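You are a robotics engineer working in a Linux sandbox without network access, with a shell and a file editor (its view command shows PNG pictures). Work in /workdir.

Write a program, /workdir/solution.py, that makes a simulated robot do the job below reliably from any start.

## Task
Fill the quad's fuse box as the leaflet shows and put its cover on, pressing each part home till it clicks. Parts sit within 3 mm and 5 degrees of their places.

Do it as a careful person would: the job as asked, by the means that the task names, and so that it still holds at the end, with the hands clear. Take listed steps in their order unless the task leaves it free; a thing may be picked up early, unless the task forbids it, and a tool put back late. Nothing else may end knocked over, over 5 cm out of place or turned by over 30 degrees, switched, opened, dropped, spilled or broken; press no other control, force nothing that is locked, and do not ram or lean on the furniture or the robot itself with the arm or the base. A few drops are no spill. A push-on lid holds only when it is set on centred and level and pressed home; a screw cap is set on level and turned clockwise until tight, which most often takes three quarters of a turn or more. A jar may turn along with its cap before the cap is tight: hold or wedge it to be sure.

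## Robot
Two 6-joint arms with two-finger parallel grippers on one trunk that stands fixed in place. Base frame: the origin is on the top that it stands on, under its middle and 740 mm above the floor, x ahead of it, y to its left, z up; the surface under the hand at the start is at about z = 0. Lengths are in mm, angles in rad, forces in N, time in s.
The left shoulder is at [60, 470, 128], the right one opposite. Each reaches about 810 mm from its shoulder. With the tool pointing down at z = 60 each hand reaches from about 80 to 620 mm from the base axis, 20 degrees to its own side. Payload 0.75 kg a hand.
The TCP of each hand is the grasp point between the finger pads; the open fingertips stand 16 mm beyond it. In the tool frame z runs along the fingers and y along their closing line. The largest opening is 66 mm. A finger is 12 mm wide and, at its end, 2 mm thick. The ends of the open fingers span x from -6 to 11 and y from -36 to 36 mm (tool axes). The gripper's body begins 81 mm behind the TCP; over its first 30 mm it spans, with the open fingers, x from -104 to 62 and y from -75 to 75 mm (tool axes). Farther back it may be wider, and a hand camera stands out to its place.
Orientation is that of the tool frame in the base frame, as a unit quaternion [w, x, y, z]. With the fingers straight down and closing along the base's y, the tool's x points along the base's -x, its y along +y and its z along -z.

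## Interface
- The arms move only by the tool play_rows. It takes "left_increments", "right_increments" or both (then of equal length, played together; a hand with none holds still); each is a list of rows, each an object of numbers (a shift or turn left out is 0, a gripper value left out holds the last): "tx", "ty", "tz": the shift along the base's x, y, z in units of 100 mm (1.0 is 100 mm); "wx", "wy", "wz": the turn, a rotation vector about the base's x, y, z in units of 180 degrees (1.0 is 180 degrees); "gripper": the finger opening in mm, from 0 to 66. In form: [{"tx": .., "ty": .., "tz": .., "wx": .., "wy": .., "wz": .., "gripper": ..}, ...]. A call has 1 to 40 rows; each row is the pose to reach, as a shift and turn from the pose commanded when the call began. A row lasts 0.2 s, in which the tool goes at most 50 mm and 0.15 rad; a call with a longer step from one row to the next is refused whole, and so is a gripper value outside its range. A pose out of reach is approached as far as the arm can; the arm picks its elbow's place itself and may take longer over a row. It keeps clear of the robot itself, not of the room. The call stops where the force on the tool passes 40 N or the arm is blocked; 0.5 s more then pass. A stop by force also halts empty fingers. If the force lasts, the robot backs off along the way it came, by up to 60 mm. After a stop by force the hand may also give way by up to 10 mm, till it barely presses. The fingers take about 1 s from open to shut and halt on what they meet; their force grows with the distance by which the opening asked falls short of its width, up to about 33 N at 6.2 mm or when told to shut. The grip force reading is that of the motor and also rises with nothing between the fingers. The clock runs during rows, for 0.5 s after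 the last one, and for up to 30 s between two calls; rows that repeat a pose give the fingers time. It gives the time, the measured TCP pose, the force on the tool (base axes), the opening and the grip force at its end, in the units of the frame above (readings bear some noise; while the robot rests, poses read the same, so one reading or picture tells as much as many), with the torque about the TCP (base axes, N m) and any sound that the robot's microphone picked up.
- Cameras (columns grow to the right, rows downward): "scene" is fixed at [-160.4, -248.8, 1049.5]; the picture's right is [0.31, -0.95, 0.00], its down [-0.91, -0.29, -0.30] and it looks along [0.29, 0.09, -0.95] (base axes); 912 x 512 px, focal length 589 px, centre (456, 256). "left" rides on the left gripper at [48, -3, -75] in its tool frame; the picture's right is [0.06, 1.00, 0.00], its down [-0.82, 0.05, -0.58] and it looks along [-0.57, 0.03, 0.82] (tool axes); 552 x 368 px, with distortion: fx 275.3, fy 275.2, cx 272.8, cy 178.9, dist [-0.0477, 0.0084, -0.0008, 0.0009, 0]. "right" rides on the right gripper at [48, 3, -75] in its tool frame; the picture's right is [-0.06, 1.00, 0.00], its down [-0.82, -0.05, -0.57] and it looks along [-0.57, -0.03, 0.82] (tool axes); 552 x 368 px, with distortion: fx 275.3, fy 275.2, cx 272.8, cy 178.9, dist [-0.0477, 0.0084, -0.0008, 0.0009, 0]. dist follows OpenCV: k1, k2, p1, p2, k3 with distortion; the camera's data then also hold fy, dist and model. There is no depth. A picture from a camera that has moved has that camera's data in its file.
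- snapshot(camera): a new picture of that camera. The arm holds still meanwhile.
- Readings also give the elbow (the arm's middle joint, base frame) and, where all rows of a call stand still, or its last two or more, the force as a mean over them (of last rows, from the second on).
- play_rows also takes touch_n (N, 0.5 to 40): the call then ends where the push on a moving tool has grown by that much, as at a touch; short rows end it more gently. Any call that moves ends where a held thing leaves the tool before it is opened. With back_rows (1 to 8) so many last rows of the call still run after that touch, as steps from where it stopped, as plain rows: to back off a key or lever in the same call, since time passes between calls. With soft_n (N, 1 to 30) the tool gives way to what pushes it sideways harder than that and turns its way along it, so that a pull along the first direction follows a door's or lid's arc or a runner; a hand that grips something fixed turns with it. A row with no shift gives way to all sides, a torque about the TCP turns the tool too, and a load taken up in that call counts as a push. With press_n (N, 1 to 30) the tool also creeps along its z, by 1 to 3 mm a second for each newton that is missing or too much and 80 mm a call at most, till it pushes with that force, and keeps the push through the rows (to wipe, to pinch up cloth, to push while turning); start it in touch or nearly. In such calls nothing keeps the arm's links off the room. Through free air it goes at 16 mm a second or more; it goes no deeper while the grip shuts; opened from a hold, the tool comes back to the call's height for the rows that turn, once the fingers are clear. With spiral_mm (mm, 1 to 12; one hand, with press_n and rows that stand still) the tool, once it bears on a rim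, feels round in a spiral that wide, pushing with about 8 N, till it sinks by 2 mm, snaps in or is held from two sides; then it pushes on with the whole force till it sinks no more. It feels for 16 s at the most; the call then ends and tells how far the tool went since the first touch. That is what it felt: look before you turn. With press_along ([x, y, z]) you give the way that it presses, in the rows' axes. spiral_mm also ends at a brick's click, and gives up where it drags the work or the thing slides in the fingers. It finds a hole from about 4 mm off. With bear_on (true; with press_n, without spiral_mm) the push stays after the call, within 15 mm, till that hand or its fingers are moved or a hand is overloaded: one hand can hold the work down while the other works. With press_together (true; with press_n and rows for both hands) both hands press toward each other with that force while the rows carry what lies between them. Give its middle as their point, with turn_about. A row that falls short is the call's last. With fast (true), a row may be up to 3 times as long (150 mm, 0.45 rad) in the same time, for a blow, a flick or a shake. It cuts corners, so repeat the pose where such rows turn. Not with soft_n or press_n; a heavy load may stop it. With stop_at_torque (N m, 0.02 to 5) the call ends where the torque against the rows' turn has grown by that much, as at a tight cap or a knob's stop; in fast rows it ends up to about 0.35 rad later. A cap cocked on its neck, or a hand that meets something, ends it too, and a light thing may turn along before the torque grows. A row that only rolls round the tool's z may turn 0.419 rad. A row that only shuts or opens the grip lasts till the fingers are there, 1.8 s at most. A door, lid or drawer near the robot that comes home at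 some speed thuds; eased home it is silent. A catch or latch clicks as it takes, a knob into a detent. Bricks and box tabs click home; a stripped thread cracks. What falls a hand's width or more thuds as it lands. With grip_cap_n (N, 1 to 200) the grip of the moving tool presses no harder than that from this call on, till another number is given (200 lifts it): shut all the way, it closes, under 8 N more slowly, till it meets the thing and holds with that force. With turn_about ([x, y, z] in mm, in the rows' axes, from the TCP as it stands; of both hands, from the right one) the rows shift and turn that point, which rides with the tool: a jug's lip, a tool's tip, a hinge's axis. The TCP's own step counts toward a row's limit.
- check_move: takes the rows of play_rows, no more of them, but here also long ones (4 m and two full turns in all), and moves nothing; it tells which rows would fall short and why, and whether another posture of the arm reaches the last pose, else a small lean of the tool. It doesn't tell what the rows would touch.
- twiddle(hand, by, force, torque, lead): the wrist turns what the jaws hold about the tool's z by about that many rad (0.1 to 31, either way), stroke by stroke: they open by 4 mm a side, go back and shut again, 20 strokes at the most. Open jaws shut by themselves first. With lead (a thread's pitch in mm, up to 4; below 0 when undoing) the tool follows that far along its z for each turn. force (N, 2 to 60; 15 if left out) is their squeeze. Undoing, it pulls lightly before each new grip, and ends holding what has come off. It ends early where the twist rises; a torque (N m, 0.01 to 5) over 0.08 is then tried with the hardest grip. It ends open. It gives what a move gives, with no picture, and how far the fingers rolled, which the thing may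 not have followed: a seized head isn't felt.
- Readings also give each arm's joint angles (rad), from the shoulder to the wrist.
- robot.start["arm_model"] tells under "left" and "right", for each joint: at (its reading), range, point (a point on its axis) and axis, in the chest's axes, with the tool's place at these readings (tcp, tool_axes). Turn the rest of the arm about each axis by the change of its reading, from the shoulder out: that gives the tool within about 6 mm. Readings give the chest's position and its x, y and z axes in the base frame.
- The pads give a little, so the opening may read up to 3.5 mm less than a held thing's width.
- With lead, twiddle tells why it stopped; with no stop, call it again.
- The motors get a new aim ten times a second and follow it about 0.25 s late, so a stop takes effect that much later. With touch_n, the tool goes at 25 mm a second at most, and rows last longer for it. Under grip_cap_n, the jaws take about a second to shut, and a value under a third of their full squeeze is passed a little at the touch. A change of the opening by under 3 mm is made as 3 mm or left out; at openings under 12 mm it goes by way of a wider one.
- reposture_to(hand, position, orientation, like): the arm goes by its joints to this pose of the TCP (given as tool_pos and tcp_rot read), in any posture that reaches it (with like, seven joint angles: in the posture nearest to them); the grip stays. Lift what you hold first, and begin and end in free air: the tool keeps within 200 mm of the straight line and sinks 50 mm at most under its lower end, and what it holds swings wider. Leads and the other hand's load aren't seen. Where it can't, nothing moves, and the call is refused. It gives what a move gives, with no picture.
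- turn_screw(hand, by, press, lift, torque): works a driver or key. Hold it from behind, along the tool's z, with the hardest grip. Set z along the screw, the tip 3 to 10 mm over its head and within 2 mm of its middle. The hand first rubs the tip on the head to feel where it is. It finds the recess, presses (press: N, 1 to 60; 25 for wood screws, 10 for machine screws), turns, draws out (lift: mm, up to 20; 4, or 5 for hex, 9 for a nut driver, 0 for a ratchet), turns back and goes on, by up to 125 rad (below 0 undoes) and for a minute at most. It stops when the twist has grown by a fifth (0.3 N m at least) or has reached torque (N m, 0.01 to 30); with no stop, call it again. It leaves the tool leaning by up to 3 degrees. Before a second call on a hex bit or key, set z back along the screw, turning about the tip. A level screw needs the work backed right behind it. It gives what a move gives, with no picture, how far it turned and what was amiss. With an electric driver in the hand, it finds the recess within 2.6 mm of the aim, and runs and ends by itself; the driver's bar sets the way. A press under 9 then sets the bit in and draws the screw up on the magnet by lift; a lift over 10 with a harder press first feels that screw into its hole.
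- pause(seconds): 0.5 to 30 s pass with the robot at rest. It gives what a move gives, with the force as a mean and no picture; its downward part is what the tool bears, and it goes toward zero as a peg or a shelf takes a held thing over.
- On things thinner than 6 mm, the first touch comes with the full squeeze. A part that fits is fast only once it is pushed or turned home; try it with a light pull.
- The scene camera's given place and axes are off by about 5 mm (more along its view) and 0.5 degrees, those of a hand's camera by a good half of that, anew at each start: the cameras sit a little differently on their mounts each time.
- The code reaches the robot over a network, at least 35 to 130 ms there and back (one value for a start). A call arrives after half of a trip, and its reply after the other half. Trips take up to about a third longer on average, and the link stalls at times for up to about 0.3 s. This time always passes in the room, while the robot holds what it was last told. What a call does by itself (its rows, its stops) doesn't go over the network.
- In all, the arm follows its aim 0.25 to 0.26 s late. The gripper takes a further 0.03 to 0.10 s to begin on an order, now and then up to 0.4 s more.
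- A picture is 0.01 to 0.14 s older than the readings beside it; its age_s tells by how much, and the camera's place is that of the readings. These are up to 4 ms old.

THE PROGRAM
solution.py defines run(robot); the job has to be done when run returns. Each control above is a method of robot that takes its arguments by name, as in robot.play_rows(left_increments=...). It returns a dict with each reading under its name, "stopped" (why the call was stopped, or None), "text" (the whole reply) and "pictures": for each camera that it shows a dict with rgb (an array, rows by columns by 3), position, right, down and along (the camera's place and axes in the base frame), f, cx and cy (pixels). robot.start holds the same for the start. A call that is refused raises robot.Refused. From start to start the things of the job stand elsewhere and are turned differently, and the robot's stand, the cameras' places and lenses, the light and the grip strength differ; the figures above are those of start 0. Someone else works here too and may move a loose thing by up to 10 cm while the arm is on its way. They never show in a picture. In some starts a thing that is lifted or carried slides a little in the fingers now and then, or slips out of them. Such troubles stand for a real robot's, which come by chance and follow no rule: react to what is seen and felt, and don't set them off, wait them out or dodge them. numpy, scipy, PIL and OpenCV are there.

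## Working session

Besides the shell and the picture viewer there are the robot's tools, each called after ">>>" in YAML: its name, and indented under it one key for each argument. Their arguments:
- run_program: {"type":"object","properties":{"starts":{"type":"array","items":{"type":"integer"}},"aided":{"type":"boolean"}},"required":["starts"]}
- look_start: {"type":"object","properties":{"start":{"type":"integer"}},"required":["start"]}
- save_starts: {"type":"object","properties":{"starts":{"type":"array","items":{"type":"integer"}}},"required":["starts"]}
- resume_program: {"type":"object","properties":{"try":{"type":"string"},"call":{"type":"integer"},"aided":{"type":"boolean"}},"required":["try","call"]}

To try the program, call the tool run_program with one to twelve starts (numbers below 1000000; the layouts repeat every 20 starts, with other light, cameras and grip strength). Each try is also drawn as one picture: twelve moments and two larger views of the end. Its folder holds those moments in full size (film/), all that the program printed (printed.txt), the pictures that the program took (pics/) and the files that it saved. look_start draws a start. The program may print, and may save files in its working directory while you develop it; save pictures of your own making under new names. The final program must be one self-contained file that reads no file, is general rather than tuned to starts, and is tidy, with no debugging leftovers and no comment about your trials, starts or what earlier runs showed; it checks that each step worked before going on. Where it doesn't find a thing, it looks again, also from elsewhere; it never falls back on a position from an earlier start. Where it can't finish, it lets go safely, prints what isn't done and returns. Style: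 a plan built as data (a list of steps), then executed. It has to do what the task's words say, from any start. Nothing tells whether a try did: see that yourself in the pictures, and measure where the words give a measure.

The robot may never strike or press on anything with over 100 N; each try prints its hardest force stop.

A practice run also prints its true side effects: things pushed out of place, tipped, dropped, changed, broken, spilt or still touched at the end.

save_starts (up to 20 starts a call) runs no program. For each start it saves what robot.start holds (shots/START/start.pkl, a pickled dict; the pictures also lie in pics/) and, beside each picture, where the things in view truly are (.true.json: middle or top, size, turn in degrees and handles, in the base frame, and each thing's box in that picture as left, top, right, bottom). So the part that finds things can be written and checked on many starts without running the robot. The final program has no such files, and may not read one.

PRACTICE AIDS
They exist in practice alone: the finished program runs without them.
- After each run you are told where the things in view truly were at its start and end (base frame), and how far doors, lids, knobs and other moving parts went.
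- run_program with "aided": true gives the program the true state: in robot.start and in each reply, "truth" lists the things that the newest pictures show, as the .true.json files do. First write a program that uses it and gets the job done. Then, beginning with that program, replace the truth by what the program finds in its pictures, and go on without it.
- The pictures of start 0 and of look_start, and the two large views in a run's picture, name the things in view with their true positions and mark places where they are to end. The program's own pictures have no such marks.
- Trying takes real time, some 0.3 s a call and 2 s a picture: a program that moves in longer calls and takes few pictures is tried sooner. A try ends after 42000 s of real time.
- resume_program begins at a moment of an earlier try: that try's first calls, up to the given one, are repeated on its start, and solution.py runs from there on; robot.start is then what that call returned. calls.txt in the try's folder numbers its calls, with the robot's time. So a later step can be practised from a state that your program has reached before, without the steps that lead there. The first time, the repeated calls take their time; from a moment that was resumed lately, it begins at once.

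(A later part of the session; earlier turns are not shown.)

View /workdir/runs/037_start1148/film.png

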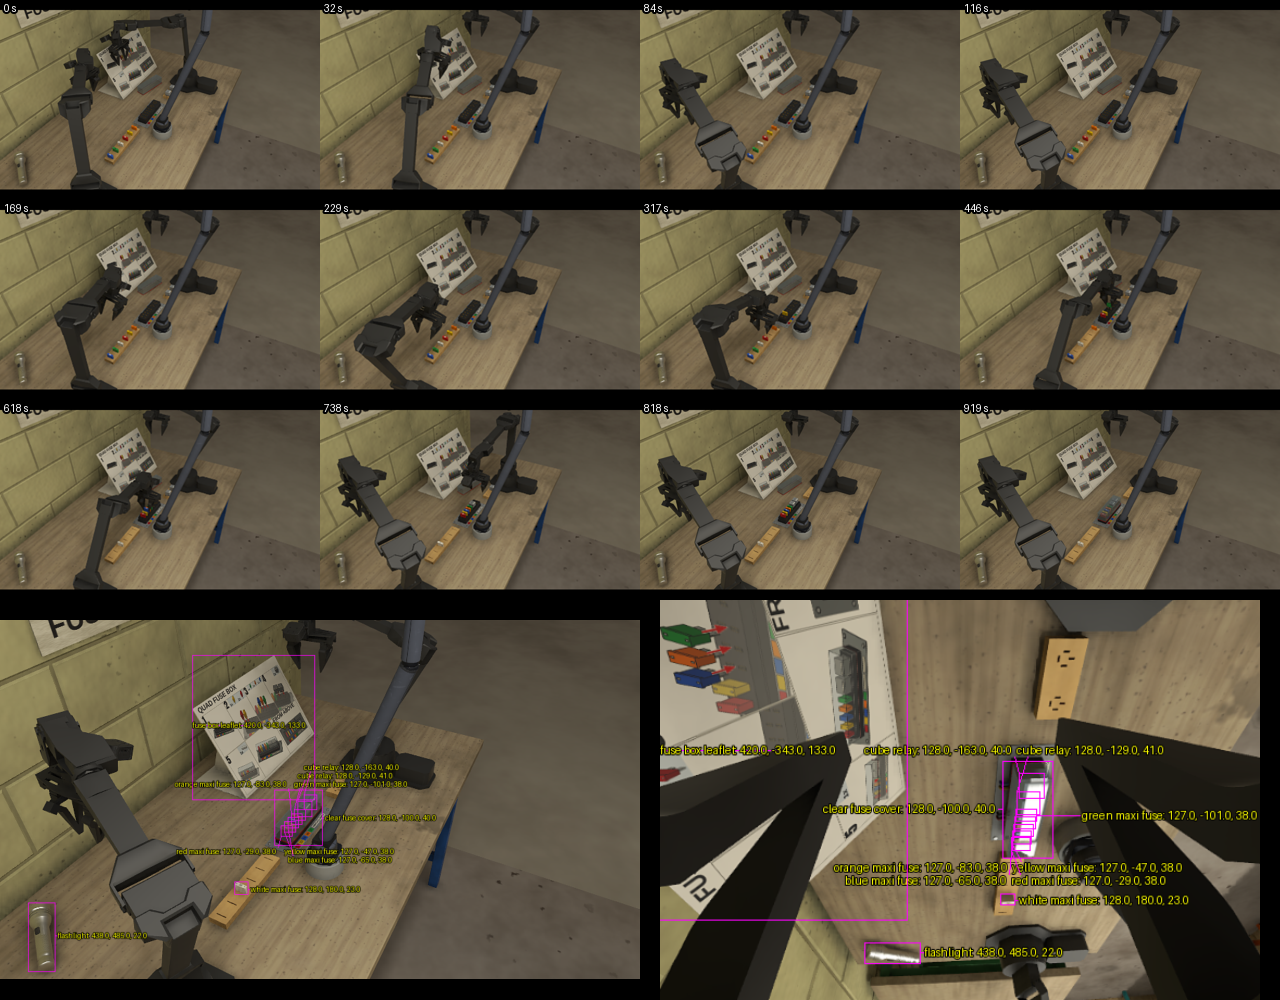

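View /workdir/runs/037_start1158/film.png

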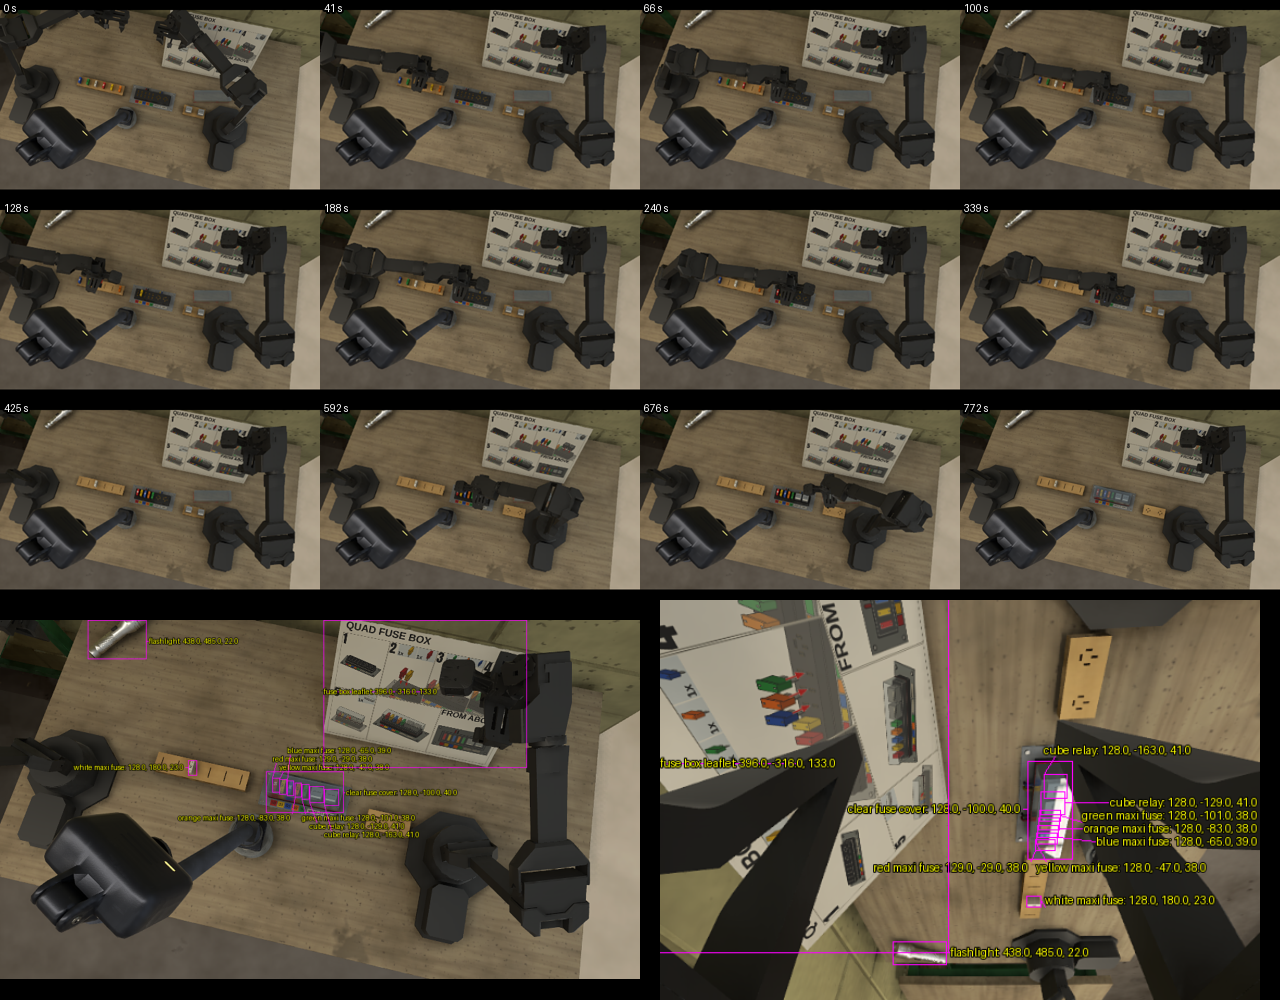

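```bash
cd /workdir && sed -n 420,880p solution.py
```

```text
    mean, scatter, score = np.zeros(6), np.eye(6), -1.0
    for blur in blurs:
        scorer = scorer_for(pose @ twist(mean * spread), blur)
        if scorer is None:
            return pose, -1.0
        for _ in range(5):
            tries = np.r_[[mean], dice.multivariate_normal(mean, scatter, 450)]
            scores = scorer(pose @ twists(tries * spread))
            elite = tries[np.argsort(0.002 * (tries ** 2).sum(1) - scores)[:40]]
            scatter = 0.25 * scatter + 0.75 * (elite - mean).T @ (elite - mean) / len(elite)
            mean, score = elite.mean(0), scores.max()
        scatter = scatter + 0.007 * np.eye(6)
    return pose @ twist(mean * spread), float(score)


def colour_scorer(view, pose, blocks, blur):
    """A function that scores poses near this one by a shape's colours, if enough of it is in view."""
    points, wanted = skin(inv(pose)[:3, 3], blocks, blur)
    pixels = view.project(pose, points)
    keep = np.flatnonzero(view.inside(pixels) & (sample(view.mask, pixels) < 0.5))
    if len(keep) < 60:
        return None
    keep = np.random.default_rng(0).permutation(keep)[:900]
    image = plain(view, blur * view.focal[0] / max(np.median(place(pose, points[keep])[:, 2]), 40))
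    return lambda poses: likeness(view, image, poses, points[keep], wanted[keep])


def match(view, pose, blocks, spread, blurs=(6, 3, 1.5)):
    """Finds the pose, within about that spread, at which a shape's colours fit the picture best."""
    return climb(pose, spread, blurs, lambda best, blur: colour_scorer(view, best, blocks, blur))


def match_lines(view, pose, spread, points, hue):
    """Finds the pose, within about that spread, that puts these points on thin lines of that hue."""
    tinged = cv2.GaussianBlur(view.rgb @ hue, (0, 0), 1.5)
    ridge = cv2.morphologyEx(tinged, cv2.MORPH_TOPHAT, cv2.getStructuringElement(cv2.MORPH_ELLIPSE, (13, 13)))
    ridge = np.clip((ridge - np.median(ridge)) * 60 / view.rgb.mean(), 0, 1.5 if hue is REDNESS else 5)

    def scorer_for(best, blur):
        pixels = view.project(best, points)
        shown = points[view.inside(pixels, 8) & (sample(view.mask, pixels) < 0.5)]
        image = cv2.GaussianBlur(ridge / max(ridge.max(), 1), (0, 0), blur) * max(1, blur / 2)

        def scorer(poses):
            moved_points = shown @ poses[:, :3, :3].transpose(0, 2, 1) + poses[:, None, :3, 3]
            return sample(image, view.pixels(moved_points), cv2.BORDER_CONSTANT).mean(1)

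        return scorer if len(shown) >= 20 else None

    return climb(pose, spread, (7, 4, 1.5), scorer_for)[0]


def fitness(view, pose, blocks):
    scorer = colour_scorer(view, pose, blocks, 2)
    return float(scorer(pose[None])[0]) if scorer else -1.0


def sweep(view, blocks, height, turns, count=3):
    """The likeliest few places for a shape that stands anywhere on the bench, in the camera's frame."""
    spots = BENCH + (0, 0, height)
    seen = place(inv(view.pose), spots)
    spots = spots[view.inside(view.pixels(seen)) & (seen[:, 2] > 50) & (np.abs(seen[:, :2]).max(1) < 1.2 * seen[:, 2])]
    if len(spots) == 0:
        return []
    points, wanted = skin(np.array([0, 0, 5000.0]), blocks, 6)
    keep = np.random.default_rng(0).permutation(len(points))[:160]
    image = plain(view, 5 * view.focal[0] / np.median(place(inv(view.pose), spots)[:, 2]))
    vectors = np.zeros((len(spots) * len(turns), 6))
    vectors[:, :3], vectors[:, 5] = np.repeat(spots, len(turns), 0), np.tile(np.radians(turns), len(spots))
    poses = inv(view.pose) @ twists(vectors)
    scores, found = likeness(view, image, poses, points[keep], wanted[keep]), []
    for _ in range(count):
        best = scores.argmax()
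        found.append(poses[best])
        same = np.linalg.norm(vectors[:, :2] - vectors[best, :2], axis=1) < 40
        scores[same & (np.cos(vectors[:, 5] - vectors[best, 5]) > 0)] = -1
    return found


# ---------------------------------------------------------------- the things' shapes

WOOD, TAN, STEEL, BLACK = (145, 122, 92), (168, 125, 72), (120, 115, 106), (66, 63, 61)
BRASS, PAPER, GLASS = (150, 122, 68), (215, 205, 190), (127, 123, 115)
GREY, GOLD = (151, 149, 150), (135, 102, 40)
COLOURS = {"red": (184, 60, 57), "yellow": (232, 190, 60), "blue": (77, 105, 173),
           "orange": (245, 135, 65), "green": (78, 157, 85), "white": (240, 228, 205)}


def bench(x, y, z, colour=WOOD):
    return [block(x, y, (z - 0.1, z), colour, PAINT)]


# The box's frame lies in the middle of its top, with the label row on its -x side.
FUSE_WAYS = {"red": 71.0, "yellow": 53.0, "blue": 35.0, "orange": 17.0, "green": -1.0}
RELAY_WAYS = (-29.0, -63.0)
LEDGE, PLATE, BOX_HEIGHT, RACK_HEIGHT, COVER_HEIGHT = 18.0, 30.0, 33.0, 19.0, 46.5
RELAY_PINS = ((-7.95, 0, 4.6, 2.05), (0, 8.4, 4.6, 2.05), (0, -8.4, 4.6, 2.05), (8.55, 0, 2.05, 4.6))
SLOTS = np.array([(x, y, 5.4, 2.05) for y in FUSE_WAYS.values() for x in (-8.5, 8.5)]
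                 + [(x, y + dy, a, b) for y in RELAY_WAYS for x, dy, a, b in RELAY_PINS])
SLOT_RIMS = np.concatenate([ring(a - 0.5, b - 0.5, 0, (2, 2), 0, x)[0] + (0, y, 0) for x, y, a, b in SLOTS])
BOX = ([block(22, 84, (-LEDGE, 0), BLACK, "foot"), block(24.8, 86.5, (-PLATE, -LEDGE), BLACK, "top side"),
        block((-47, 45.4), 107.4, (-BOX_HEIGHT, -PLATE), STEEL, PAINT)] + bench(62, 115, -BOX_HEIGHT)
       + [block((-41.7, -28), (y - 8, y + 8), (-PLATE, 0.1 - PLATE), COLOURS[name], "foot")
          for name, y in FUSE_WAYS.items()]
       + [block((-39.8, -29.9), (y - 15.5, y + 15.5), (-PLATE, 0.1 - PLATE), PAPER, "foot") for y in RELAY_WAYS]
       + [block((x - a + rim, x + a - rim), (y - b + rim, y + b - rim), (0, 0.01 + rim / 100), colour, PAINT)
          for x, y, a, b in SLOTS for rim, colour in ((0, BRASS), (1.05, (45, 35, 20)))])


# A part's frame lies in the middle of its body's underside, so that it meets the way's when home.
def fuse(colour):
    return [block(14.55, 4.4, (18.9, 21.4), colour, "foot side"), block(14.4, 3.35, (0, 18.9), colour, "top")]


BLADES = [block((x - 4, x + 4), 0.4, (-12.7, 0), STEEL, "top") for x in (-8.5, 8.5)]
RELAY = [block(14, 14, (2.4, 25), GREY, "foot", 1.3), block(14, 14, (0, 2.4), BLACK, PAINT),
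         block((-12.5, -8.9), 11.1, (25, 25.1), PAPER, PAINT)]
# The relay's white stripe and both borders of its black base, each with its lighter side to the right.
RELAY_LINES = join(ring(1.8, 11.1, 25, (2, 0.5), 0.9, -10.7),
                   *[line_points(np.array([-x * side, 14 * side, z]), np.array([x * side, 14 * side, z]), 2)
                     for side in (-1, 1) for x, z in ((12, 2.4), (-12, 0))])
# The ways in which a dropped relay rests, with the height of its frame; on its side its pins point along y.
Rest = namedtuple("Rest", "blocks height standing")
ON_PINS = Rest(RELAY + bench(36, 36, -11), 11, True)
ON_RACK = Rest(RELAY + bench(24, 40, -11, TAN), 11 + RACK_HEIGHT, True)
ON_HEAD = Rest([block(14, 14, (0, 22.6), GREY, "top", 1.3), block(14, 14, (22.6, 25), BLACK, "foot side")]
               + [block((x - 1.2, x + 1.2), (y - 1.2, y + 1.2), (25, 36), GOLD, PAINT) for x, y, _, _ in RELAY_PINS]
               + bench(27, 27, 0), 0, False)
ON_SIDE = Rest([block(14, (-12.5, 10.1), (0, 28), GREY, "", 1.3), block(14, (10.1, 12.5), (0, 28), BLACK, PAINT),
                block(10, (12.5, 23.5), (8, 20), GOLD, PAINT)] + bench(27, 27, 0), 0, False)


def seated(body):
    """A part among others in the box: its top is lit and its sides lie in the shade."""
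    low, high, colour, _, radius = body[0]
    dark = tuple(0.35 * np.array(colour) + 0.65 * np.array(BLACK))
    return [Block(low * (1, 1, 0), high, dark, "foot side", radius),
            Block(np.r_[low[:2], high[2]], high + (0, 0, 0.01), colour, PAINT)] + body[2:]


FUSE_RACK = [block(24, 116, (-RACK_HEIGHT, 0), TAN, "foot side")] + bench(48, 128, -RACK_HEIGHT)
RELAY_RACK = [block(24, 51, (-RACK_HEIGHT, 0), TAN, "foot side")] + bench(42, 66, -RACK_HEIGHT)
FUSE_PLACES, RELAY_PLACES = (-100, -60, -20, 20, 60, 100), (-29, 29)
COVER = [block(25, 87, (0, COVER_HEIGHT), GLASS)]
CROWN, RIM = ring(25, 87, COVER_HEIGHT), ring(25.3, 88, 2)

# The middle between the fingertips' ends, in the tool's frame.
TIP = shift(3.65, 0, 16.2)
DOWN = frame(np.diag([-1.0, 1.0, -1.0]))


def finger_outline(side, opening):
    """Tip corners and a far point on each long edge of a finger, in the frame of the tips."""
    points = np.array([(11.05, 14.7, -30.2), (4.95, 1.9, 0), (4.95, -0.1, 0), (-4.95, -0.1, 0), (-15.75, 2.9, -30.2)])
    points[:, 1] = side * (points[:, 1] + opening / 2)
    return points


def clearance(tips, opening, pose, blocks):
    """How near the open fingers, which grow stouter toward the hand, come to the blocks of a thing at that pose."""
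    points = [(x, side * (opening / 2 + y), -up) for side in (-1, 1) for up in range(0, 51, 10)
              for x in (-5 - 0.36 * up, 0, 5 + 0.2 * up) for y in (0, 2 + 0.42 * up)]
    points = place(inv(pose) @ tips, points)
    return min(np.maximum(b.low - points, points - b.high).max(1).min() for b in blocks)


def finger_mask(view, tips, opening, grow=3):
    mask = np.zeros((view.height, view.width), np.float32)
    for side in (-1, 1):
        outer, a, b, c, inner = finger_outline(side, opening)
        line = np.array([a + 1.6 * (outer - a), outer, (a + outer) / 2, a, b, c, inner, c + 1.8 * (inner - c)])
        pixels = view.project(tips, line)
        edge = 0 if side < 0 else view.width
        corners = np.r_[pixels, [(pixels[-1, 0], view.height), (edge, view.height), (edge, pixels[0, 1])]]
        cv2.fillPoly(mask, [np.round(corners).astype(np.int32)], 1.0)
    return cv2.dilate(mask, np.ones((2 * grow + 1, 2 * grow + 1), np.uint8))


def find_fingers(view, guess, opening):
    """The frame of the fingertips as this camera sees it, and how well it fits."""
    lines, signs = [], []
    for side in (-1, 1):
        outer, a, b, c, inner = finger_outline(side, opening)
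        for start, end, sign in ((b, c, 1), (a, outer, -1), (c, inner, 1)):
            lines.append(line_points(start, start + 0.9 * (end - start), 2.0, 1.2))
            signs += [sign * side] * len(lines[-1][0])
    edges = join(*lines)
    outward = 2 * edge_frames(view, guess, *edges)[2] * np.array(signs)[:, None]
    light = np.log(cv2.GaussianBlur(view.rgb.mean(2), (0, 0), 1.2) + 10)
    offsets = grid_of((11, 0.8), (8, 0.8), (13, 1))
    pixels = view.project(guess, edges[0] + offsets[:, None])
    score = np.minimum(sample(light, pixels + outward) - sample(light, pixels - outward), 0.5).sum(1)
    pose = guess @ shift(*offsets[score.argmax()])
    for reach in (4, 2):
        marks = edge_marks(view, pose, edges, reach, floor=2.5)
        pose, misfit = fit_pose(view, pose, marks, guess, [6, 6, 6, 0.003, 0.003, 0.003], reach / 3)
    return pose, support(marks, misfit, 0.7)


def slot_marks(view, pose, reach, blocks):
    """Finds the brass rim of each free slot near the place where the box's pose puts it."""
    light = view.rgb[..., 0] * 0.7 + view.rgb[..., 1] * 0.3
    eye, found = inv(pose)[:3, 3], []

    def window(half):
        return np.stack(np.meshgrid(np.arange(-half[0], half[0] + 0.1, 0.5),
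                                    np.arange(-half[1], half[1] + 0.1, 0.5)), -1)

    def patch(local, size, soft):
        return np.prod(special.erf((size - local) / soft) + special.erf((size + local) / soft), -1) / 4

    for x, y, a, b in SLOTS:
        corners = np.array([(x + i * (a + 0.8), y + j * (b + 0.8), 0) for i in (-1, 0, 1) for j in (-1, 1)])
        if hidden(eye, corners, blocks).any() or sample(view.mask, view.project(pose, corners)).max() > 0.5:
            continue
        centre, along_x, along_y = view.project(pose, [(x, y, 0), (x + 1, y, 0), (x, y + 1, 0)])
        stretch = np.c_[along_x - centre, along_y - centre]
        half = np.ceil(np.abs(stretch) @ [a + 1.3, b + 1.3] + 1).astype(int)
        if not view.inside(np.array([centre - half, centre + half])).all() or abs(np.linalg.det(stretch)) < 0.3:
            continue
        back = np.linalg.inv(stretch)
        local, soft, size = window(half) @ back.T, 1.06 * np.linalg.norm(back, axis=1), np.array([a, b])
        template = (patch(local, size, soft) - 1.65 * patch(local, size - 1.05, soft)).astype(np.float32)
        score = cv2.matchTemplate(sample(light, centre + window(half + reach)), template, cv2.TM_CCOEFF_NORMED)
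        i, j = np.add(np.unravel_index(score[1:-1, 1:-1].argmax(), np.subtract(score.shape, 2)), 1)
        top = np.array([j + vertex(*score[i, j - 1:j + 2]), i + vertex(*score[i - 1:i + 2, j])])
        found.append((x, y, 0, *(centre + top / 2 - reach), 6 * score[i, j] ** 4 * (score[i, j] > 0.6)))
    found = np.repeat(np.array(found).reshape(-1, 6), 2, 0)
    return found[:, :3], found[:, 3:5], np.tile(np.eye(2), (len(found) // 2, 1)), found[:, 5]


def track(view, pose, prior, spread, blocks, slots=False):
    """Fits a shape's edges to a picture, from a pose that is a few pixels off. Gives their support too."""
    for reach in (5, 3, 2):
        marks = edge_marks(view, pose, block_edges(view, pose, blocks, 2.2), reach)
        if slots:
            marks = join(marks, slot_marks(view, pose, reach, blocks))
        pose, misfit = fit_pose(view, pose, marks, prior, spread, reach / 3)
    return pose, support(marks, misfit)


def track_part(view, pose, prior, spread, blocks):
    """Fits a fuse or a relay in the fingers; a relay's own markings count double, as no background spoils them."""
    for reach in (5, 3, 2):
        marks = edge_marks(view, pose, block_edges(view, pose, blocks, 2.2), reach)
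        if blocks[0] is RELAY[0]:
            shown = ~hidden(inv(pose)[:3, 3], RELAY_LINES[0], blocks)
            lines = edge_marks(view, pose, [column[shown] for column in RELAY_LINES], reach, 8, "rise")
            marks = join(marks, lines, lines)
        pose, misfit = fit_pose(view, pose, marks, prior, spread, reach / 3)
    return pose, closeness(marks, misfit)


def tint(view, colour):
    """For each pixel, from 0 to 1, how well it has the hue of that strong colour."""
    seen, wanted = tones(view.rgb)[..., 1:] @ (1, 1j), tones(colour)[1:] @ (1, 1j)
    ratio = seen / wanted
    return (np.clip((ratio.real - 0.4) / 0.35, 0, 1) * np.exp(-(np.angle(ratio) / 0.45) ** 4)).astype(np.float32)


def outlined(view, pose, blocks, tinted):
    """How well, up to 1, a shape's outline has its own colour just inside and another just outside."""
    here, _, normal, _ = edge_frames(view, pose, *block_edges(view, pose, blocks, 1.5))
    sides = here + np.array([-2.5, 2.5])[:, None, None] * normal
    inward = np.diff(sample(shade(view, pose, blocks, 0), sides), axis=0)[0]
    keep = (np.abs(inward) > 0.8) & (sample(view.mask, sides).max(0) < 0.5)
    return float((inward * np.diff(sample(tinted, sides), axis=0)[0])[keep].sum() / max(keep.sum(), 1))


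def find_held(view, prior, tips, body, extras):
    """Finds a fuse or relay that may have slid, or tipped about the pads. Gives the fit's merit too."""
    narrow, wide = (0.5, 1.5, 1.5, 0.04, 0.005, 0.005), (1, 6, 6, 0.12, 0.012, 0.012)
    tinted = None if body is RELAY else tint(view, body[0].colour)
    pad = place(inv(prior) @ tips, (0, 0, -7))

    def fit(start, spread):
        pose, merit = track_part(view, start, prior, spread, body + extras)
        if tinted is not None:
            merit = (merit + outlined(view, pose, body, tinted)) / 2
        return merit + 0.04 * (spread is narrow) - 0.25 * abs(untwist(inv(prior) @ pose)[3]), merit, pose

    fits = [fit(prior, narrow)]
    for reach, enough in ((1, 0.78), (2, 0.64), (3, 0.55)):
        if max(one[1] for one in fits) < enough:
            offsets = grid_of((2 * reach, 2), (3 * reach, 3), (7 * reach, 7))
            for y, z, degrees in offsets[np.abs(offsets / (2, 3, 7)).max(1) == reach]:
                fits.append(fit(prior @ shift(*(pad + (0, y, z))) @ turn("x", degrees) @ shift(*-pad), wide))
    return max(fits, key=lambda one: one[0])[:0:-1]


def striped(view, pose, plain_at=(-5, 10.7)):
    """Whether the relay's white stripe, which marks its key, stands out from these other places on its top."""
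    spots = grid_of((1, 1), (8, 1), (0, 1)) + np.array([[(x, 0, 25)] for x in (-10.7, *plain_at)])
    stripe, *others = np.median(sample(view.rgb, view.project(pose, spots)), (1, 2))
    even = min(others) > max(max(others) / 1.2, np.median(view.rgb[view.mask < 0.5]) / 2)
    return even and stripe > 1.15 * max(others)


def fit_stray(view, pose, prior, spread, rest):
    """Fits a dropped relay, all of which has to show. Gives the merit too, which is above zero for a true fit."""
    pose, share = track(view, pose, prior, spread, rest.blocks)
    pixels = view.project(pose, block_edges(view, pose, rest.blocks, 2)[0])
    shown = view.inside(pixels) & (sample(view.mask, pixels) < 0.5)
    if shown.sum() <= 0.8 * len(shown):
        return pose, -1.0
    grey = np.clip(beside(tones(view.rgb), view.wood)[..., 2] / -0.12, 0, 1)
    merit = share + 2 * fitness(view, pose, rest.blocks) + 0.5 * outlined(view, pose, rest.blocks[:2], grey)
    if rest.standing:
        pose = track_part(view, pose, prior, spread, RELAY)[0]
    return pose, merit - (2.3 if rest is ON_SIDE else 2.15)


def find_strays(view):
    """What may be dropped relays in a picture, best first: the merit, the way of resting and the pose of each."""
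    view, found, spread = view.against(bench_tones(view)), [], (6, 6, 10, 0.05, 0.05, 0.3)
    rays = view.rays(np.stack(np.meshgrid(np.arange(view.width), np.arange(view.height)), -1)) @ view.pose[:3, :3].T
    view = view.without((np.hypot(rays[..., 0], rays[..., 1]) > -1.5 * rays[..., 2]).astype(np.float32))
    for rest, turns in ((ON_SIDE, 360), (ON_HEAD, 90), (ON_PINS, 90), (ON_RACK, 180)):
        for pose in sweep(view, rest.blocks, rest.height, range(0, turns, 18), 5):
            rough = match(view, pose, rest.blocks, spread, (4, 2, 1.2))[0]
            starts = [rough @ turn("z", degrees) for degrees in QUARTERS]
            fits = [fit_stray(view, start, start, spread, rest) for start in starts]
            fits = [(merit, rest, fine) for fine, merit in fits
                    if merit > -0.1 and (not rest.standing or striped(view, fine))]
            found += sorted(fits, key=lambda one: one[0])[-1:]
    return sorted(found, key=lambda one: -one[0])


def glare(view):
    """A mask of the spots where the clear cover mirrors a lamp."""
    light = view.rgb.min(2)
    return cv2.dilate((light > max(205, 1.7 * np.median(light))).astype(np.float32), np.ones((9, 9), np.uint8))


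def match_rim(view, pose, spread):
    """Poses within about that spread that put the cover's red rim on thin red lines; the rim leaves its roll open."""
    best = match_lines(view, pose, spread, RIM[0], REDNESS)
    return [best @ turn("y", degrees) for degrees in (0, -2, 2, -4, 4, -6, 6)]


def track_cover(view, pose, prior, spread, rim=True):
    """Fits the cover by its top's edges and its rim; the support is that of the worse of the two."""
    view = view.without(glare(view))
    for reach in (5, 4, 2.5):
        sets = [edge_marks(view, pose, CROWN, reach, 1.8)] + [edge_marks(view, pose, RIM, reach, 0.6, "red")] * rim
        pose, misfit = fit_pose(view, pose, join(*sets), prior, spread, reach / 3)
    return pose, min(map(support, sets, np.split(misfit, [len(sets[0][0])])))


def find_held_cover(view, prior):
    """Finds the cover in the fingers, where it may have slid down. Gives the fit's merit too."""
    pose, merit = track_cover(view, prior, prior, (0.5, 1.5, 1.5, 0.04, 0.005, 0.005))
    fits, wide = [(merit + 0.04, pose)], (2, 6, 6, 0.12, 0.04, 0.012)
    for slide in (0, 7, 14):
        if slide == 0 or max(one[0] for one in fits) < 0.9:
            starts = match_rim(view, prior @ shift(z=-slide), wide)
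            fits += [track_cover(view, start, prior, wide)[::-1] for start in starts]
    return max(fits, key=lambda one: one[0])[::-1]


def through_cover(view, pose):
    """The picture of what lies under the cover, with its haze taken out."""
    clear = view.without(np.maximum(glare(view), 1 - shade(view, pose, [block(20, 84, (46, COVER_HEIGHT), None)], 0)))
    haze = np.median(view.rgb[clear.mask < 0.5], 0) if clear.mask.min() < 0.5 else 0
    clear.rgb = np.clip((view.rgb - haze) * 2.5 + 0.8 * haze, 0, 255).astype(np.float32)
    return clear


def read_colours(view, pose):
    """Tells which fuse stands at each place of the rack, and how far the worst is from its colour."""
    spots = grid_of((9, 1.5), (2, 1), (0, 1)) + np.array([(0, y, 21.4) for y in FUSE_PLACES])[:, None]
    pixels = view.project(pose, spots)
    if not view.inside(pixels).all() or sample(view.mask, pixels).max() > 0.5:
        return None, np.inf
    seen, known = tones(np.median(sample(view.rgb, pixels), 1)), tones(list(COLOURS.values()))
    cost = (((seen - seen.mean(0))[:, None] - (known - known.mean(0))) ** 2).sum(2)
    places, names = optimize.linear_sum_assignment(cost)
    return {FUSE_PLACES[i]: list(COLOURS)[j] for i, j in zip(places, names)}, np.sqrt(cost[places, names].max())


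def shade(view, pose, blocks, grow=2):
    """A mask of what these blocks cover."""
    mask = np.zeros((view.height, view.width), np.float32)
    for low, high, *_ in blocks:
        pixels = view.project(pose, list(itertools.product(*zip(low, high))))
        cv2.fillConvexPoly(mask, cv2.convexHull(np.round(pixels).astype(np.int32)), 1.0)
    return cv2.dilate(mask, np.ones((2 * grow + 1, 2 * grow + 1), np.uint8))


# ---------------------------------------------------------------- the arms

# Forces in N: a touch, more than the joints' friction can feign, and the most to put on a part.
TOUCH, BUMP, SIDEWAYS, HARDEST = 7.0, 12.0, 27.0, 35.0


class Stuck(Exception):
    """A step didn't work out."""


class Slipped(Stuck):
    """The part has left the fingers."""


class Lost(Stuck):
    """A thing isn't where it was thought to be."""

    def __init__(self, thing):
        super().__init__(f"the {thing.name} isn't where it was seen")
        self.thing = thing


def between(start, goal):
    """The shift and the turn, in the base's axes, that lead from one pose to another."""
    return np.r_[goal[:3, 3] - start[:3, 3], Rotation.from_matrix(goal[:3, :3] @ start[:3, :3].T).as_rotvec()]


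def advanced(pose, way):
    return frame(Rotation.from_rotvec(way[3:]).as_matrix() @ pose[:3, :3], pose[:3, 3] + way[:3])


def row_of(way):
    return dict(zip(("tx", "ty", "tz", "wx", "wy", "wz"), (way / np.repeat([100, np.pi], 3)).tolist()))


class Hand:
    """One arm, steered in joint space so that the friction's dead band can be allowed for.

    All poses are in the frame of the readings; `tips` is where the hand's camera sees the
    fingertips, in the tool's frame, so that fingers and things share the camera's errors.
    """

    GIVE = np.array([2.5, 2.5, 2.0, 3.0, 3.0, 3.0]) / 1e6  # rad for each N mm on a joint

    def __init__(self, robot, side):
        self.robot, self.side, start = robot, side, robot.start
        model = start["arm_model"][side]
        chest = frame(np.array(start["chest axes"]).T, start["chest position"])
        self.used = [i for i, axis in enumerate(model["axis"]) if np.linalg.norm(axis) > 0.5]
        axes = np.array(model["axis"])[self.used] @ chest[:3, :3].T
        self.axes = axes / np.linalg.norm(axes, axis=1, keepdims=True)
        self.pivots = place(chest, np.array(model["point"])[self.used])
        self.zero = np.array(model["at"])[self.used]
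        self.rest = chest @ frame(Rotation.from_matrix(np.array(model["tool_axes"]).T).as_matrix(), model["tcp"])
        self.shoulder = self.pivots[1]
        self.outward = np.sign(self.shoulder[1])
        self.take(start)
        self.command, self.slack = self.pose, np.zeros(6)
        view = View(start["pictures"][side])
        self.mount, self.looks = inv(view.pose) @ self.pose, 0
        self.seen_tips = find_fingers(view, self.mount @ TIP, self.opening)[0]
        self.least_opening, self.touching, self.clicked = 0.0, False, False

    @property
    def tips(self):
        return inv(self.mount) @ self.seen_tips

    def take(self, reply):
        self.reply = reply
        self.pose = reading_pose(reply, self.side)
        self.opening = reply[self.side + "_opening"]
        self.force = np.array(reply.get(self.side + "_mean force", reply[self.side + "_force"]), float)
```

```bash
cd /workdir && sed -n 880,1340p solution.py
```

```text
        self.force = np.array(reply.get(self.side + "_mean force", reply[self.side + "_force"]), float)
        self.joints = self.solve(self.pose, np.array(reply[self.side + "_joint angles"])[self.used])

    def chain(self, joints):
        """The tool's pose at these joint angles and its Jacobian."""
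        pose, lines = np.eye(4), []
        turns = Rotation.from_rotvec(self.axes * (joints - self.zero)[:, None]).as_matrix()
        for axis, pivot, rot in zip(self.axes, self.pivots, turns):
            lines.append((pose[:3, :3] @ axis, place(pose, pivot)))
            pose = pose @ frame(rot, pivot - rot @ pivot)
        pose = pose @ self.rest
        axes, pivots = np.array(lines).transpose(1, 0, 2)
        return pose, np.c_[np.cross(axes, pose[:3, 3] - pivots), axes].T

    def solve(self, pose, joints):
        scale = np.repeat([1, 200], 3)
        for _ in range(30):
            now, jacobian = self.chain(joints)
            error, jacobian = between(now, pose) * scale, jacobian * scale[:, None]
            if np.abs(error).max() < 0.005:
                break
            step = np.linalg.solve(jacobian.T @ jacobian + 4 * np.eye(6), jacobian.T @ error)
            joints = joints + step / max(1, np.abs(step).max() / 0.3)
        return joints

    def reaches(self, *poses, spare=20):
        """Whether the arm reaches these poses, even if they lie that much nearer or farther."""
        rows = []
        for pose, extra in itertools.product(poses, (-spare, spare)):
            away = pose[:2, 3] - self.shoulder[:2]
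            rows.append(row_of(between(self.command, shift(*(extra * away / np.linalg.norm(away))) @ pose)))
        return "would fall short" not in self.robot.check_move(**{self.side + "_increments": rows})["text"]

    def band(self, joints):
        """How far friction keeps each joint behind its command."""
        wrist = place(self.chain(joints)[0], (0, 0, -150))
        reach = np.linalg.norm((wrist - self.shoulder)[:2])
        return np.array([2.6, 4 + 0.029 * reach, 6, 2, 2.5, 3.5]) / 1000

    def play(self, commands, grip=None, slack=None):
        """Plays commanded poses as rows; a stop is a fault unless a touch is expected."""
        path, lag = [], self.lag
        self.slack = self.slack if slack is None else slack
        for last, command in zip([self.command] + commands, commands):
            way = between(last, command)
            count = int(max(np.linalg.norm(way[:3]) / 48, np.linalg.norm(way[3:]) / 0.14)) + 1
            path += [advanced(last, way * part) for part in np.arange(1, count + 1) / count]
        while path:
            rows = [row_of(between(self.command, pose)) for pose in path[:40]]
            if grip is not None:
                rows[0]["gripper"] = float(grip)
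            self.take(self.robot.play_rows(**{self.side + "_increments": rows}))
            self.command, path, stopped = path[len(rows) - 1], path[40:], self.reply["stopped"]
            heard = str(self.reply.get("heard"))  # A part snaps into its seat and pops out of it.
            self.clicked = (self.clicked or "snap" in heard or "click" in heard) and "pop" not in heard
            if stopped:
                self.command, self.slack, path = self.pose, np.zeros(6), []
            elif "out of reach" in self.reply["text"]:
                self.command, self.slack, path = advanced(self.pose, lag), np.zeros(6), []
            if self.opening < self.least_opening:
                self.least_opening = 0.0
                raise Slipped("it slipped out of the fingers")
            if stopped and not self.touching:
                raise Stuck(stopped)

    @property
    def lag(self):
        """How far the tool is behind its command, friction aside."""
        return between(self.chain(self.joints + self.slack)[0], self.command)

    def follow(self, poses, grip=None, push=(0, 0, 0)):
        """Takes the tool through these poses, each joint led by its dead band, adding a push in N."""
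        joints, slack, commands = self.joints, self.slack, []
        give = self.GIVE * (self.chain(joints)[1][:3].T @ push)
        for pose in poses:
            goal = self.solve(pose, joints)
            moving = ((goal - joints) * slack > 0) | (np.abs(goal - joints) > 0.0008)
            slack = np.where(moving, np.sign(goal - joints) * self.band(goal), slack)
            joints = np.where(moving, goal, joints)
            commands.append(advanced(self.chain(joints + slack + give)[0], self.lag))
        self.play(commands, grip, slack)

    def move(self, goal, grip=None, pace=35.0):
        """A straight move that eases in and out."""
        start, way = self.pose, between(self.pose, goal)
        count = min(30, int(np.ceil(1.5 * max(np.linalg.norm(way[:3]) / pace, np.linalg.norm(way[3:]) / 0.11))) + 1)
        parts = np.arange(1, count + 1) / count
        self.follow([advanced(start, way * part ** 2 * (3 - 2 * part)) for part in parts], grip)

    def settle(self, goal, within, below=1.5, tries=5, pace=15):
        """Moves to the goal till the fingertips are that near to it, sideways and in height."""
        for _ in range(tries):
            self.move(goal, pace=pace)
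            if self.force[2] > BUMP:
                raise Stuck("the hand bumped into something")
            miss = (self.pose @ self.tips - goal @ self.tips)[:3, 3]
            if np.linalg.norm(miss[:2]) < within and abs(miss[2]) < below:
                break
        if np.linalg.norm(miss) > 6 + within + below:
            raise Stuck("the hand doesn't get there")

    def relax(self, lag):
        """Stays in place and all but stops pushing; lag is what it was in free air."""
        self.play([shift(z=-2) @ advanced(self.pose, lag)] * 2, slack=np.zeros(6))

    def grip(self, opening):
        self.least_opening = 0.0
        self.play([self.command], opening)

    def look(self):
        """Takes a picture; the tool's place in the camera's frame is the mean over all of them."""
        view = View(self.robot.snapshot(camera=self.side)["pictures"][self.side])
        self.looks += 1
        self.mount = blend(self.mount, inv(view.pose) @ self.pose, 1 / self.looks)
        return view

    def fingers(self, view):
        return finger_mask(view, self.seen_tips, self.opening)


# ---------------------------------------------------------------- the things on the bench

# How far a pose may be off, in mm and rad.
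LOOSE, NEAR = (18, 18, 12, 0.06, 0.06, 0.08), (4, 4, 4, 0.03, 0.03, 0.03)
AGAIN, CLOSE = (2.5, 2.5, 2.5, 0.012, 0.012, 0.012), (1, 1, 1, 0.006, 0.006, 0.006)


class Thing:
    """Something that stands on the bench, the parts that it bears, and its pose as each hand saw it."""

    # The headings to look for it at, the most that it may seem to lean, and the fingers' pace near it.
    turns, steepest, approach = range(-90, 90, 10), 10, 15

    def __init__(self, name, blocks, height, parts=()):
        self.name, self.blocks, self.height, self.parts = name, blocks, height, dict(parts)
        self.guess, self.poses = None, {}

    def shape(self, parts=None):
        return self.blocks + [b for y, body in (parts or self.parts).items() for b in moved(body, y=y)]

    def pose(self, hand):
        return self.poses.get(hand.side, self.guess)

    def appraise(self, view, pose):
        """Improves a rough pose in a picture from afar, and scores it."""
        return match(view, pose, self.shape(), (6, 6, 6, 0.04, 0.04, 0.08), (5, 2.5))

    def confirm(self, view, pose):
        """Checks, in a picture from near by, what the fit leaves open."""

    def doubt(self):
        """Expects less of the thing's looks, after it wasn't recognised."""

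    def search(self, view, prior, spread):
        """Rough poses to start a fit from; rows of like parts can mislead a wide search, so it has several."""
        offsets = (0, -35, 35) if spread is LOOSE else (0,)
        return [match(view, prior @ shift(y=y), self.shape(), spread)[0] for y in offsets]

    def fit(self, view, pose, prior, spread):
        """The exact pose in a picture from near by, and its merit, which is above zero for a true fit."""
        pose, share = track(view, pose, prior, spread, self.shape())
        return pose, self.merit(share, fitness(view, pose, self.shape()))

    @staticmethod
    def merit(share, like):
        return share + like if share > 0.58 and like > 0.55 else -1.0


class Box(Thing):
    turns = range(-180, 180, 12)

    def search(self, view, prior, spread):
        roughs = super().search(view, prior, spread)
        free = SLOT_RIMS[~hidden(inv(prior)[:3, 3], SLOT_RIMS + (0, 0, 0.1), self.shape())]
        return (roughs + [match_lines(view, rough, NEAR, free, YELLOWNESS) for rough in [prior] + roughs]
                + [prior @ shift(x=x) for x in (-2, 2)])

    def fit(self, view, pose, prior, spread):
        """Where free slots should show, they have to."""
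        pose, share = track(view, pose, prior, spread, self.shape(), slots=True)
        merit, slots = self.merit(share, fitness(view, pose, self.shape())), slot_marks(view, pose, 2, self.shape())[3]
        found = ((slots > 0).sum() + 2) / (len(slots) + 4)
        return pose, merit + found if found > 0.3 else -1.0

    def veiled(self):
        """The box as it shows through the cover: only by the parts in it."""
        thing = Thing(self.name, [BOX[0]._replace(skip=PAINT)], self.height, self.parts)
        thing.guess, thing.poses = self.guess, self.poses
        return thing


class FuseRack(Thing):
    colours = None

    def appraise(self, view, pose):
        pose, score = super().appraise(view, pose)
        colours = None if self.colours else read_colours(view, pose)[0]
        if colours:
            score = max(score, fitness(view, pose, self.shape(self.fuses(colours))))
        return pose, score

    @staticmethod
    def fuses(colours):
        return {y: fuse(COLOURS[name]) for y, name in colours.items()}

    def read(self, view, rough):
        """The merit of a rough pose for the full rack, the exact pose, and the fuses' colours.

        The picture has to reach past both ends, or the row could be counted from the wrong fuse.
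        """
        colours, doubt = read_colours(view, rough)
        if colours is None or not view.inside(view.project(rough, [(0, -140, 21), (0, 140, 21)])).all():
            return -1.0, rough, None
        shape = self.shape(self.fuses(colours))
        pose, share = track(view, rough, rough, LOOSE, shape)
        return 2 * share + fitness(view, pose, shape) - doubt, pose, colours

    def place_of(self, part):
        return next(y for y, name in self.colours.items() if name == part.colour)


class RelayRack(Thing):
    def place_of(self, part):
        return max(self.parts or RELAY_PLACES)

    def confirm(self, view, pose):
        """The rack looks the same from both ends; the relay's stripe tells which way round it is."""
        if striped(view, pose @ shift(y=max(self.parts)) @ turn("z", 180), plain_at=[10.7]):
            self.guess, self.poses = self.guess @ turn("z", 180), {}
            self.parts = {-y: body for y, body in self.parts.items()}
            raise Stuck("it stands the other way round")

    def doubt(self):
        """A relay that slips may fall back onto its place, so anything may show there."""
        self.blocks = RELAY_RACK + [block(18, (y - 20, y + 20), (0, 36), None, PAINT)
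                                    for y in RELAY_PLACES if y not in self.parts]


class Stray(Thing):
    """A dropped relay, and the picture in which it was found."""

    steepest, approach = 25, 4

    def __init__(self, hand, view, rest, pose):
        super().__init__("dropped relay", rest.blocks, rest.height)
        self.rest, self.wood = rest, bench_tones(view)
        self.view = view.without(shade(view, pose, solid(rest.blocks), 3))
        self.guess = self.poses[hand.side] = view.pose @ pose

    def search(self, view, prior, spread):
        return [match(view.against(self.wood), prior, self.blocks, spread, (4, 2, 1.2))[0]]

    def fit(self, view, pose, prior, spread):
        """Once it is known, it need not stand out as well from what lies round it."""
        pose, merit = fit_stray(view.against(self.wood), pose, prior, spread, self.rest)
        return pose, merit + 0.45

    def holds(self):
        """Ways to take it from above: the pads' frame on it, its width there, and how far askew they meet it."""
        low, high = bounds(solid(self.blocks))
        for degrees, skew in itertools.product(QUARTERS, (0, -25, 25)):
            axis = degrees % 180 // 90
            middle = np.eye(2)[axis] * (low + high)[axis] / 2
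            yield shift(*middle, 14) @ turn("z", degrees + skew), (high - low)[axis], abs(skew)


class Cover(Thing):
    def place_of(self, part):
        return 0

    def appraise(self, view, pose):
        """Much on the bench is as grey as the cover, so its red rim and its top's edges have to show too."""
        pose, score = super().appraise(view, pose)
        if score < 0.45:
            return pose, score
        scores = []
        for y in (0, -30, 30):
            rough = match_lines(view, pose @ shift(y=y), (5, 15, 8, 0.04, 0.03, 0.06), RIM[0], REDNESS)
            fine = track_cover(view, rough, rough, (4, 8, 8, 0.04, 0.04, 0.04))[0]
            rim, crown = edge_marks(view, fine, RIM, 2, 0.6, "red"), edge_marks(view, fine, CROWN, 2, 1.8)
            lines = [closeness(marks, misfits(view, fine, marks) / 1.5) for marks in (rim, rim, crown)]
            shown = min(1, np.sqrt(len(rim[0]) / 100))
            scores.append((fine, 0.06 + shown * np.mean(lines + [fitness(view, fine, self.shape())])))
        return max(scores, key=lambda one: one[1])

    def search(self, view, prior, spread):
        roughs = super().search(view, prior, spread) if spread is LOOSE else [prior]
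        return [pose for rough in roughs for pose in match_rim(view, rough, (4, 8, 6, 0.07, 0.02, 0.03))]

    def fit(self, view, pose, prior, spread):
        pose, share = track_cover(view, pose, prior, spread)
        return pose, share if share > 0.7 else -1.0


# prongs: how far a part goes into its seat; entry: how far in it surely has found the way;
# pad: the height on it at which the fingers hold it; opening: how wide they come down over it, from hover;
# lean: the tool's best lean for seeing it; extras: what shows of it once it is lifted;
# leeway: how much more than its width a good grip may measure.
Kind = namedtuple("Kind", "source prongs entry width pad opening hover lean extras leeway", defaults=[1.5])
FUSE_KIND = Kind("fuses", prongs=12.7, entry=4, width=29, pad=13, opening=44, hover=60, lean=0, extras=BLADES)
RELAY_KIND = Kind("relays", prongs=11, entry=4, width=27.5, pad=12, opening=42, hover=60, lean=14, extras=[])
COVER_KIND = Kind("cover", prongs=LEDGE, entry=7, width=50, pad=31, opening=66, hover=90, lean=0, extras=[])
Part = namedtuple("Part", "name kind colour body seat")


# ---------------------------------------------------------------- the work

# Lookouts over the bench for either hand: how far ahead, how far to its own side, and the lean.
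LOOKOUTS = ((220, 250, 15), (220, 50, 0), (300, 450, 15), (380, 250, 15), (380, 50, 0))
# Where to feel for the slots when a part lands beside them, in mm from the first aim.
PROBES = ((0, 0), (0, 1), (0, -1), (1.3, -0.5), (1.3, 0.6), (-1.3, 0.6), (-1.3, -0.5), (0, -1.9), (0, 1.9))
LEANS = (0, 5, 10, 15, 20, 25, 30, 35)
# The leans at which a dropped relay is taken and set down, to roll it by a quarter turn.
ROLL = (-38, 52)
# Points in and round the gripper and the wrist, in the tool's frame.
HULL = grid_of((120, 30), (90, 30), (80, 40))
HULL = np.r_[HULL[np.abs(HULL[:, :2]).sum(1) < 160] + (-20, 0, -160), grid_of((40, 20), (60, 20), (0, 1))]
HULL = np.r_[HULL, HULL[::3] * (1.4, 1.4, 1)]
MAST = 70


class Job:
    def __init__(self, robot):
        self.robot, self.troubles = robot, (Stuck, robot.Refused, ValueError, LookupError, cv2.error)
        self.hands = [Hand(robot, "left"), Hand(robot, "right")]
        self.box = Box("fuse box", BOX, BOX_HEIGHT)
        self.sources = {
            "fuses": FuseRack("fuse rack", FUSE_RACK, RACK_HEIGHT, {y: fuse(None) for y in FUSE_PLACES}),
            "relays": RelayRack("relay rack", RELAY_RACK, RACK_HEIGHT, {y: RELAY for y in RELAY_PLACES}),
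            "cover": Cover("cover", COVER + bench(40, 102, 0), 0)}
        self.views, self.overview, self.leans, self.misses, self.redone = {}, [], [], [], set()
        self.hand = self.grasp = self.held = self.back = self.dropped = None
        self.nudge, self.faults, self.dice = np.zeros(2), 0, np.random.default_rng(0)

    # ------------------------------------------------------------ getting about

    @staticmethod
    def lookout(hand, ahead, aside, lean):
        return (shift(ahead, aside * hand.outward, 330) @ turn("x", lean * hand.outward)
                @ turn("z", -90 * hand.outward) @ DOWN)

    def clear(self, but=None):
        """Takes the hands up and out to their own sides."""
        for hand in self.hands:
            rest = self.lookout(hand, 250, 400, 0)
            if hand is not but and np.linalg.norm((hand.pose - rest)[:3, 3]) > 40:
                hand.move(rest)

    def travel(self, goal, grip=None):
        self.clear(self.hand)
        self.hand.move(shift(z=15) @ goal, grip)
        self.hand.move(goal)

    def withdraw(self):
        """Takes the working hand straight up out of whatever it is at."""
        hand = self.hand
        if hand is not None and hand.pose[2, 3] < 200:
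            hand.touching = True
            hand.move(shift(z=12) @ hand.pose, pace=8)
            hand.touching = False
            hand.move(shift(z=45) @ hand.pose, pace=15)

    # ------------------------------------------------------------ finding things

    def located(self):
        return [thing for thing in (self.box, *self.sources.values()) if thing.guess is not None]

    def nearest_hand(self, thing):
        return min(self.hands, key=lambda hand: np.linalg.norm(hand.shoulder - thing.guess[:3, 3]))

    def view_from(self, hand, lookout):
        if (hand, lookout) not in self.views:
            self.clear(hand)
            if hand is None:
                view = View(self.robot.snapshot(camera="scene")["pictures"]["scene"])
            else:
                hand.move(self.lookout(hand, *lookout), 66)
                view = hand.look()
                view = view.without(hand.fingers(view))
            self.views[hand, lookout] = view
        return self.views[hand, lookout]

    def survey(self, thing):
        """Looks from one place after another till the pictures agree on where the thing stands."""
        others = [other for other in self.located() if other is not thing]
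        stations = [(hand, lookout) for lookout in LOOKOUTS for hand in self.hands]
        if thing.guess is not None:
            self.views.clear()
            stations.sort(key=lambda one: np.linalg.norm(
                place(self.lookout(one[0], *one[1]), (-100, 0, 330)) - thing.guess[:3, 3]))
        hits = []
        for number, station in enumerate([(None, None)] + stations):
            view = self.view_from(*station)
            for other in others:
                pose, score = match(view, inv(view.pose) @ other.guess, other.shape(), LOOSE, (8, 4))
                if score > 0.55:
                    view = view.without(shade(view, pose, solid(other.shape()), 1))
            for pose in sweep(view, thing.shape(), thing.height, thing.turns):
                pose, score = thing.appraise(view, pose)
                pose = upright(view.pose @ pose, thing.height)
                if score > 0.55 and all(apart(pose, other.guess) > 40 for other in others):
                    hits.append((score - 0.55, number, pose))
            thing.guess, thing.poses = self.agreed(hits, thing.guess), {}
            if any(thing.guess is hit[2] for hit in hits):
                return
        raise Stuck(f"the {thing.name} is nowhere to be seen")

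    @staticmethod
    def agreed(hits, otherwise):
        """The sighting that the pictures bear out well, and clearly better than any other."""
        def near(one, other):
            return apart(one[2], other[2]) < 50

        def evidence(hit, among):
            return sum({one[1]: one[0] for one in sorted(among, key=lambda one: one[0]) if near(hit, one)}.values())

        if not hits:
            return otherwise
        best = max(hits, key=lambda hit: evidence(hit, hits) + hit[0] / 10)
        rest = [hit for hit in hits if not near(hit, best)]
        rival = max((evidence(hit, rest) for hit in rest), default=0)
        return best[2] if evidence(best, hits) > max(0.24, rival + 0.12) else otherwise

    def see(self, thing, spread, view=None):
        """Updates the thing's pose from a picture of the working hand's camera."""
        hand = self.hand
        view = view or hand.look()
        view = view.without(hand.fingers(view))
        prior = inv(view.pose) @ thing.pose(hand)
        for wide in ([spread, LOOSE] if hand.side in thing.poses else [LOOSE]):
            starts = [prior] + thing.search(view, prior, wide if wide is LOOSE else NEAR)
            fits = [thing.fit(view, start, prior, wide) for start in starts]
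            strains = [min(0.25, 0.01 * np.sum((untwist(inv(prior) @ pose) / wide) ** 2)) for pose, _ in fits]
            pose, merit = fits[np.argmax([merit - strain for (_, merit), strain in zip(fits, strains)])]
            if merit > 0 and tilt(view.pose @ pose) < thing.steepest:
                thing.poses[hand.side] = view.pose @ pose
                return view
        raise Lost(thing)

    def read_rack(self):
        """Looks along the fuse rack from its end to tell the fuses by their colours."""
        rack = self.sources["fuses"]
        self.hand = self.nearest_hand(rack)
        facing = np.sign(place(inv(rack.guess), self.hand.shoulder)[1])
        for back in (130, 185, 75):
            over = rack.guess @ shift(y=back * facing, z=160)
            poses = (over @ self.tool_over(facing, lean) for lean in (-15, 0, 15, 30))
            self.travel(next(filter(self.hand.reaches, poses), self.hand.pose), 66)
            view = self.hand.look()
            view = view.without(self.hand.fingers(view))
            priors = [inv(view.pose) @ rack.guess @ shift(y=y) for y in range(-90, 91, 20)]
            reads = [rack.read(view, match(view, prior, rack.shape(), LOOSE)[0]) for prior in priors]
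            merit, pose, colours = max(reads, key=lambda one: one[0])
            if merit > 2.2:
                rack.colours, rack.parts, rack.poses[self.hand.side] = colours, rack.fuses(colours), view.pose @ pose
                rack.guess = upright(view.pose @ pose, rack.height)
                return
        raise Lost(rack)

    # ------------------------------------------------------------ picking a part up
```

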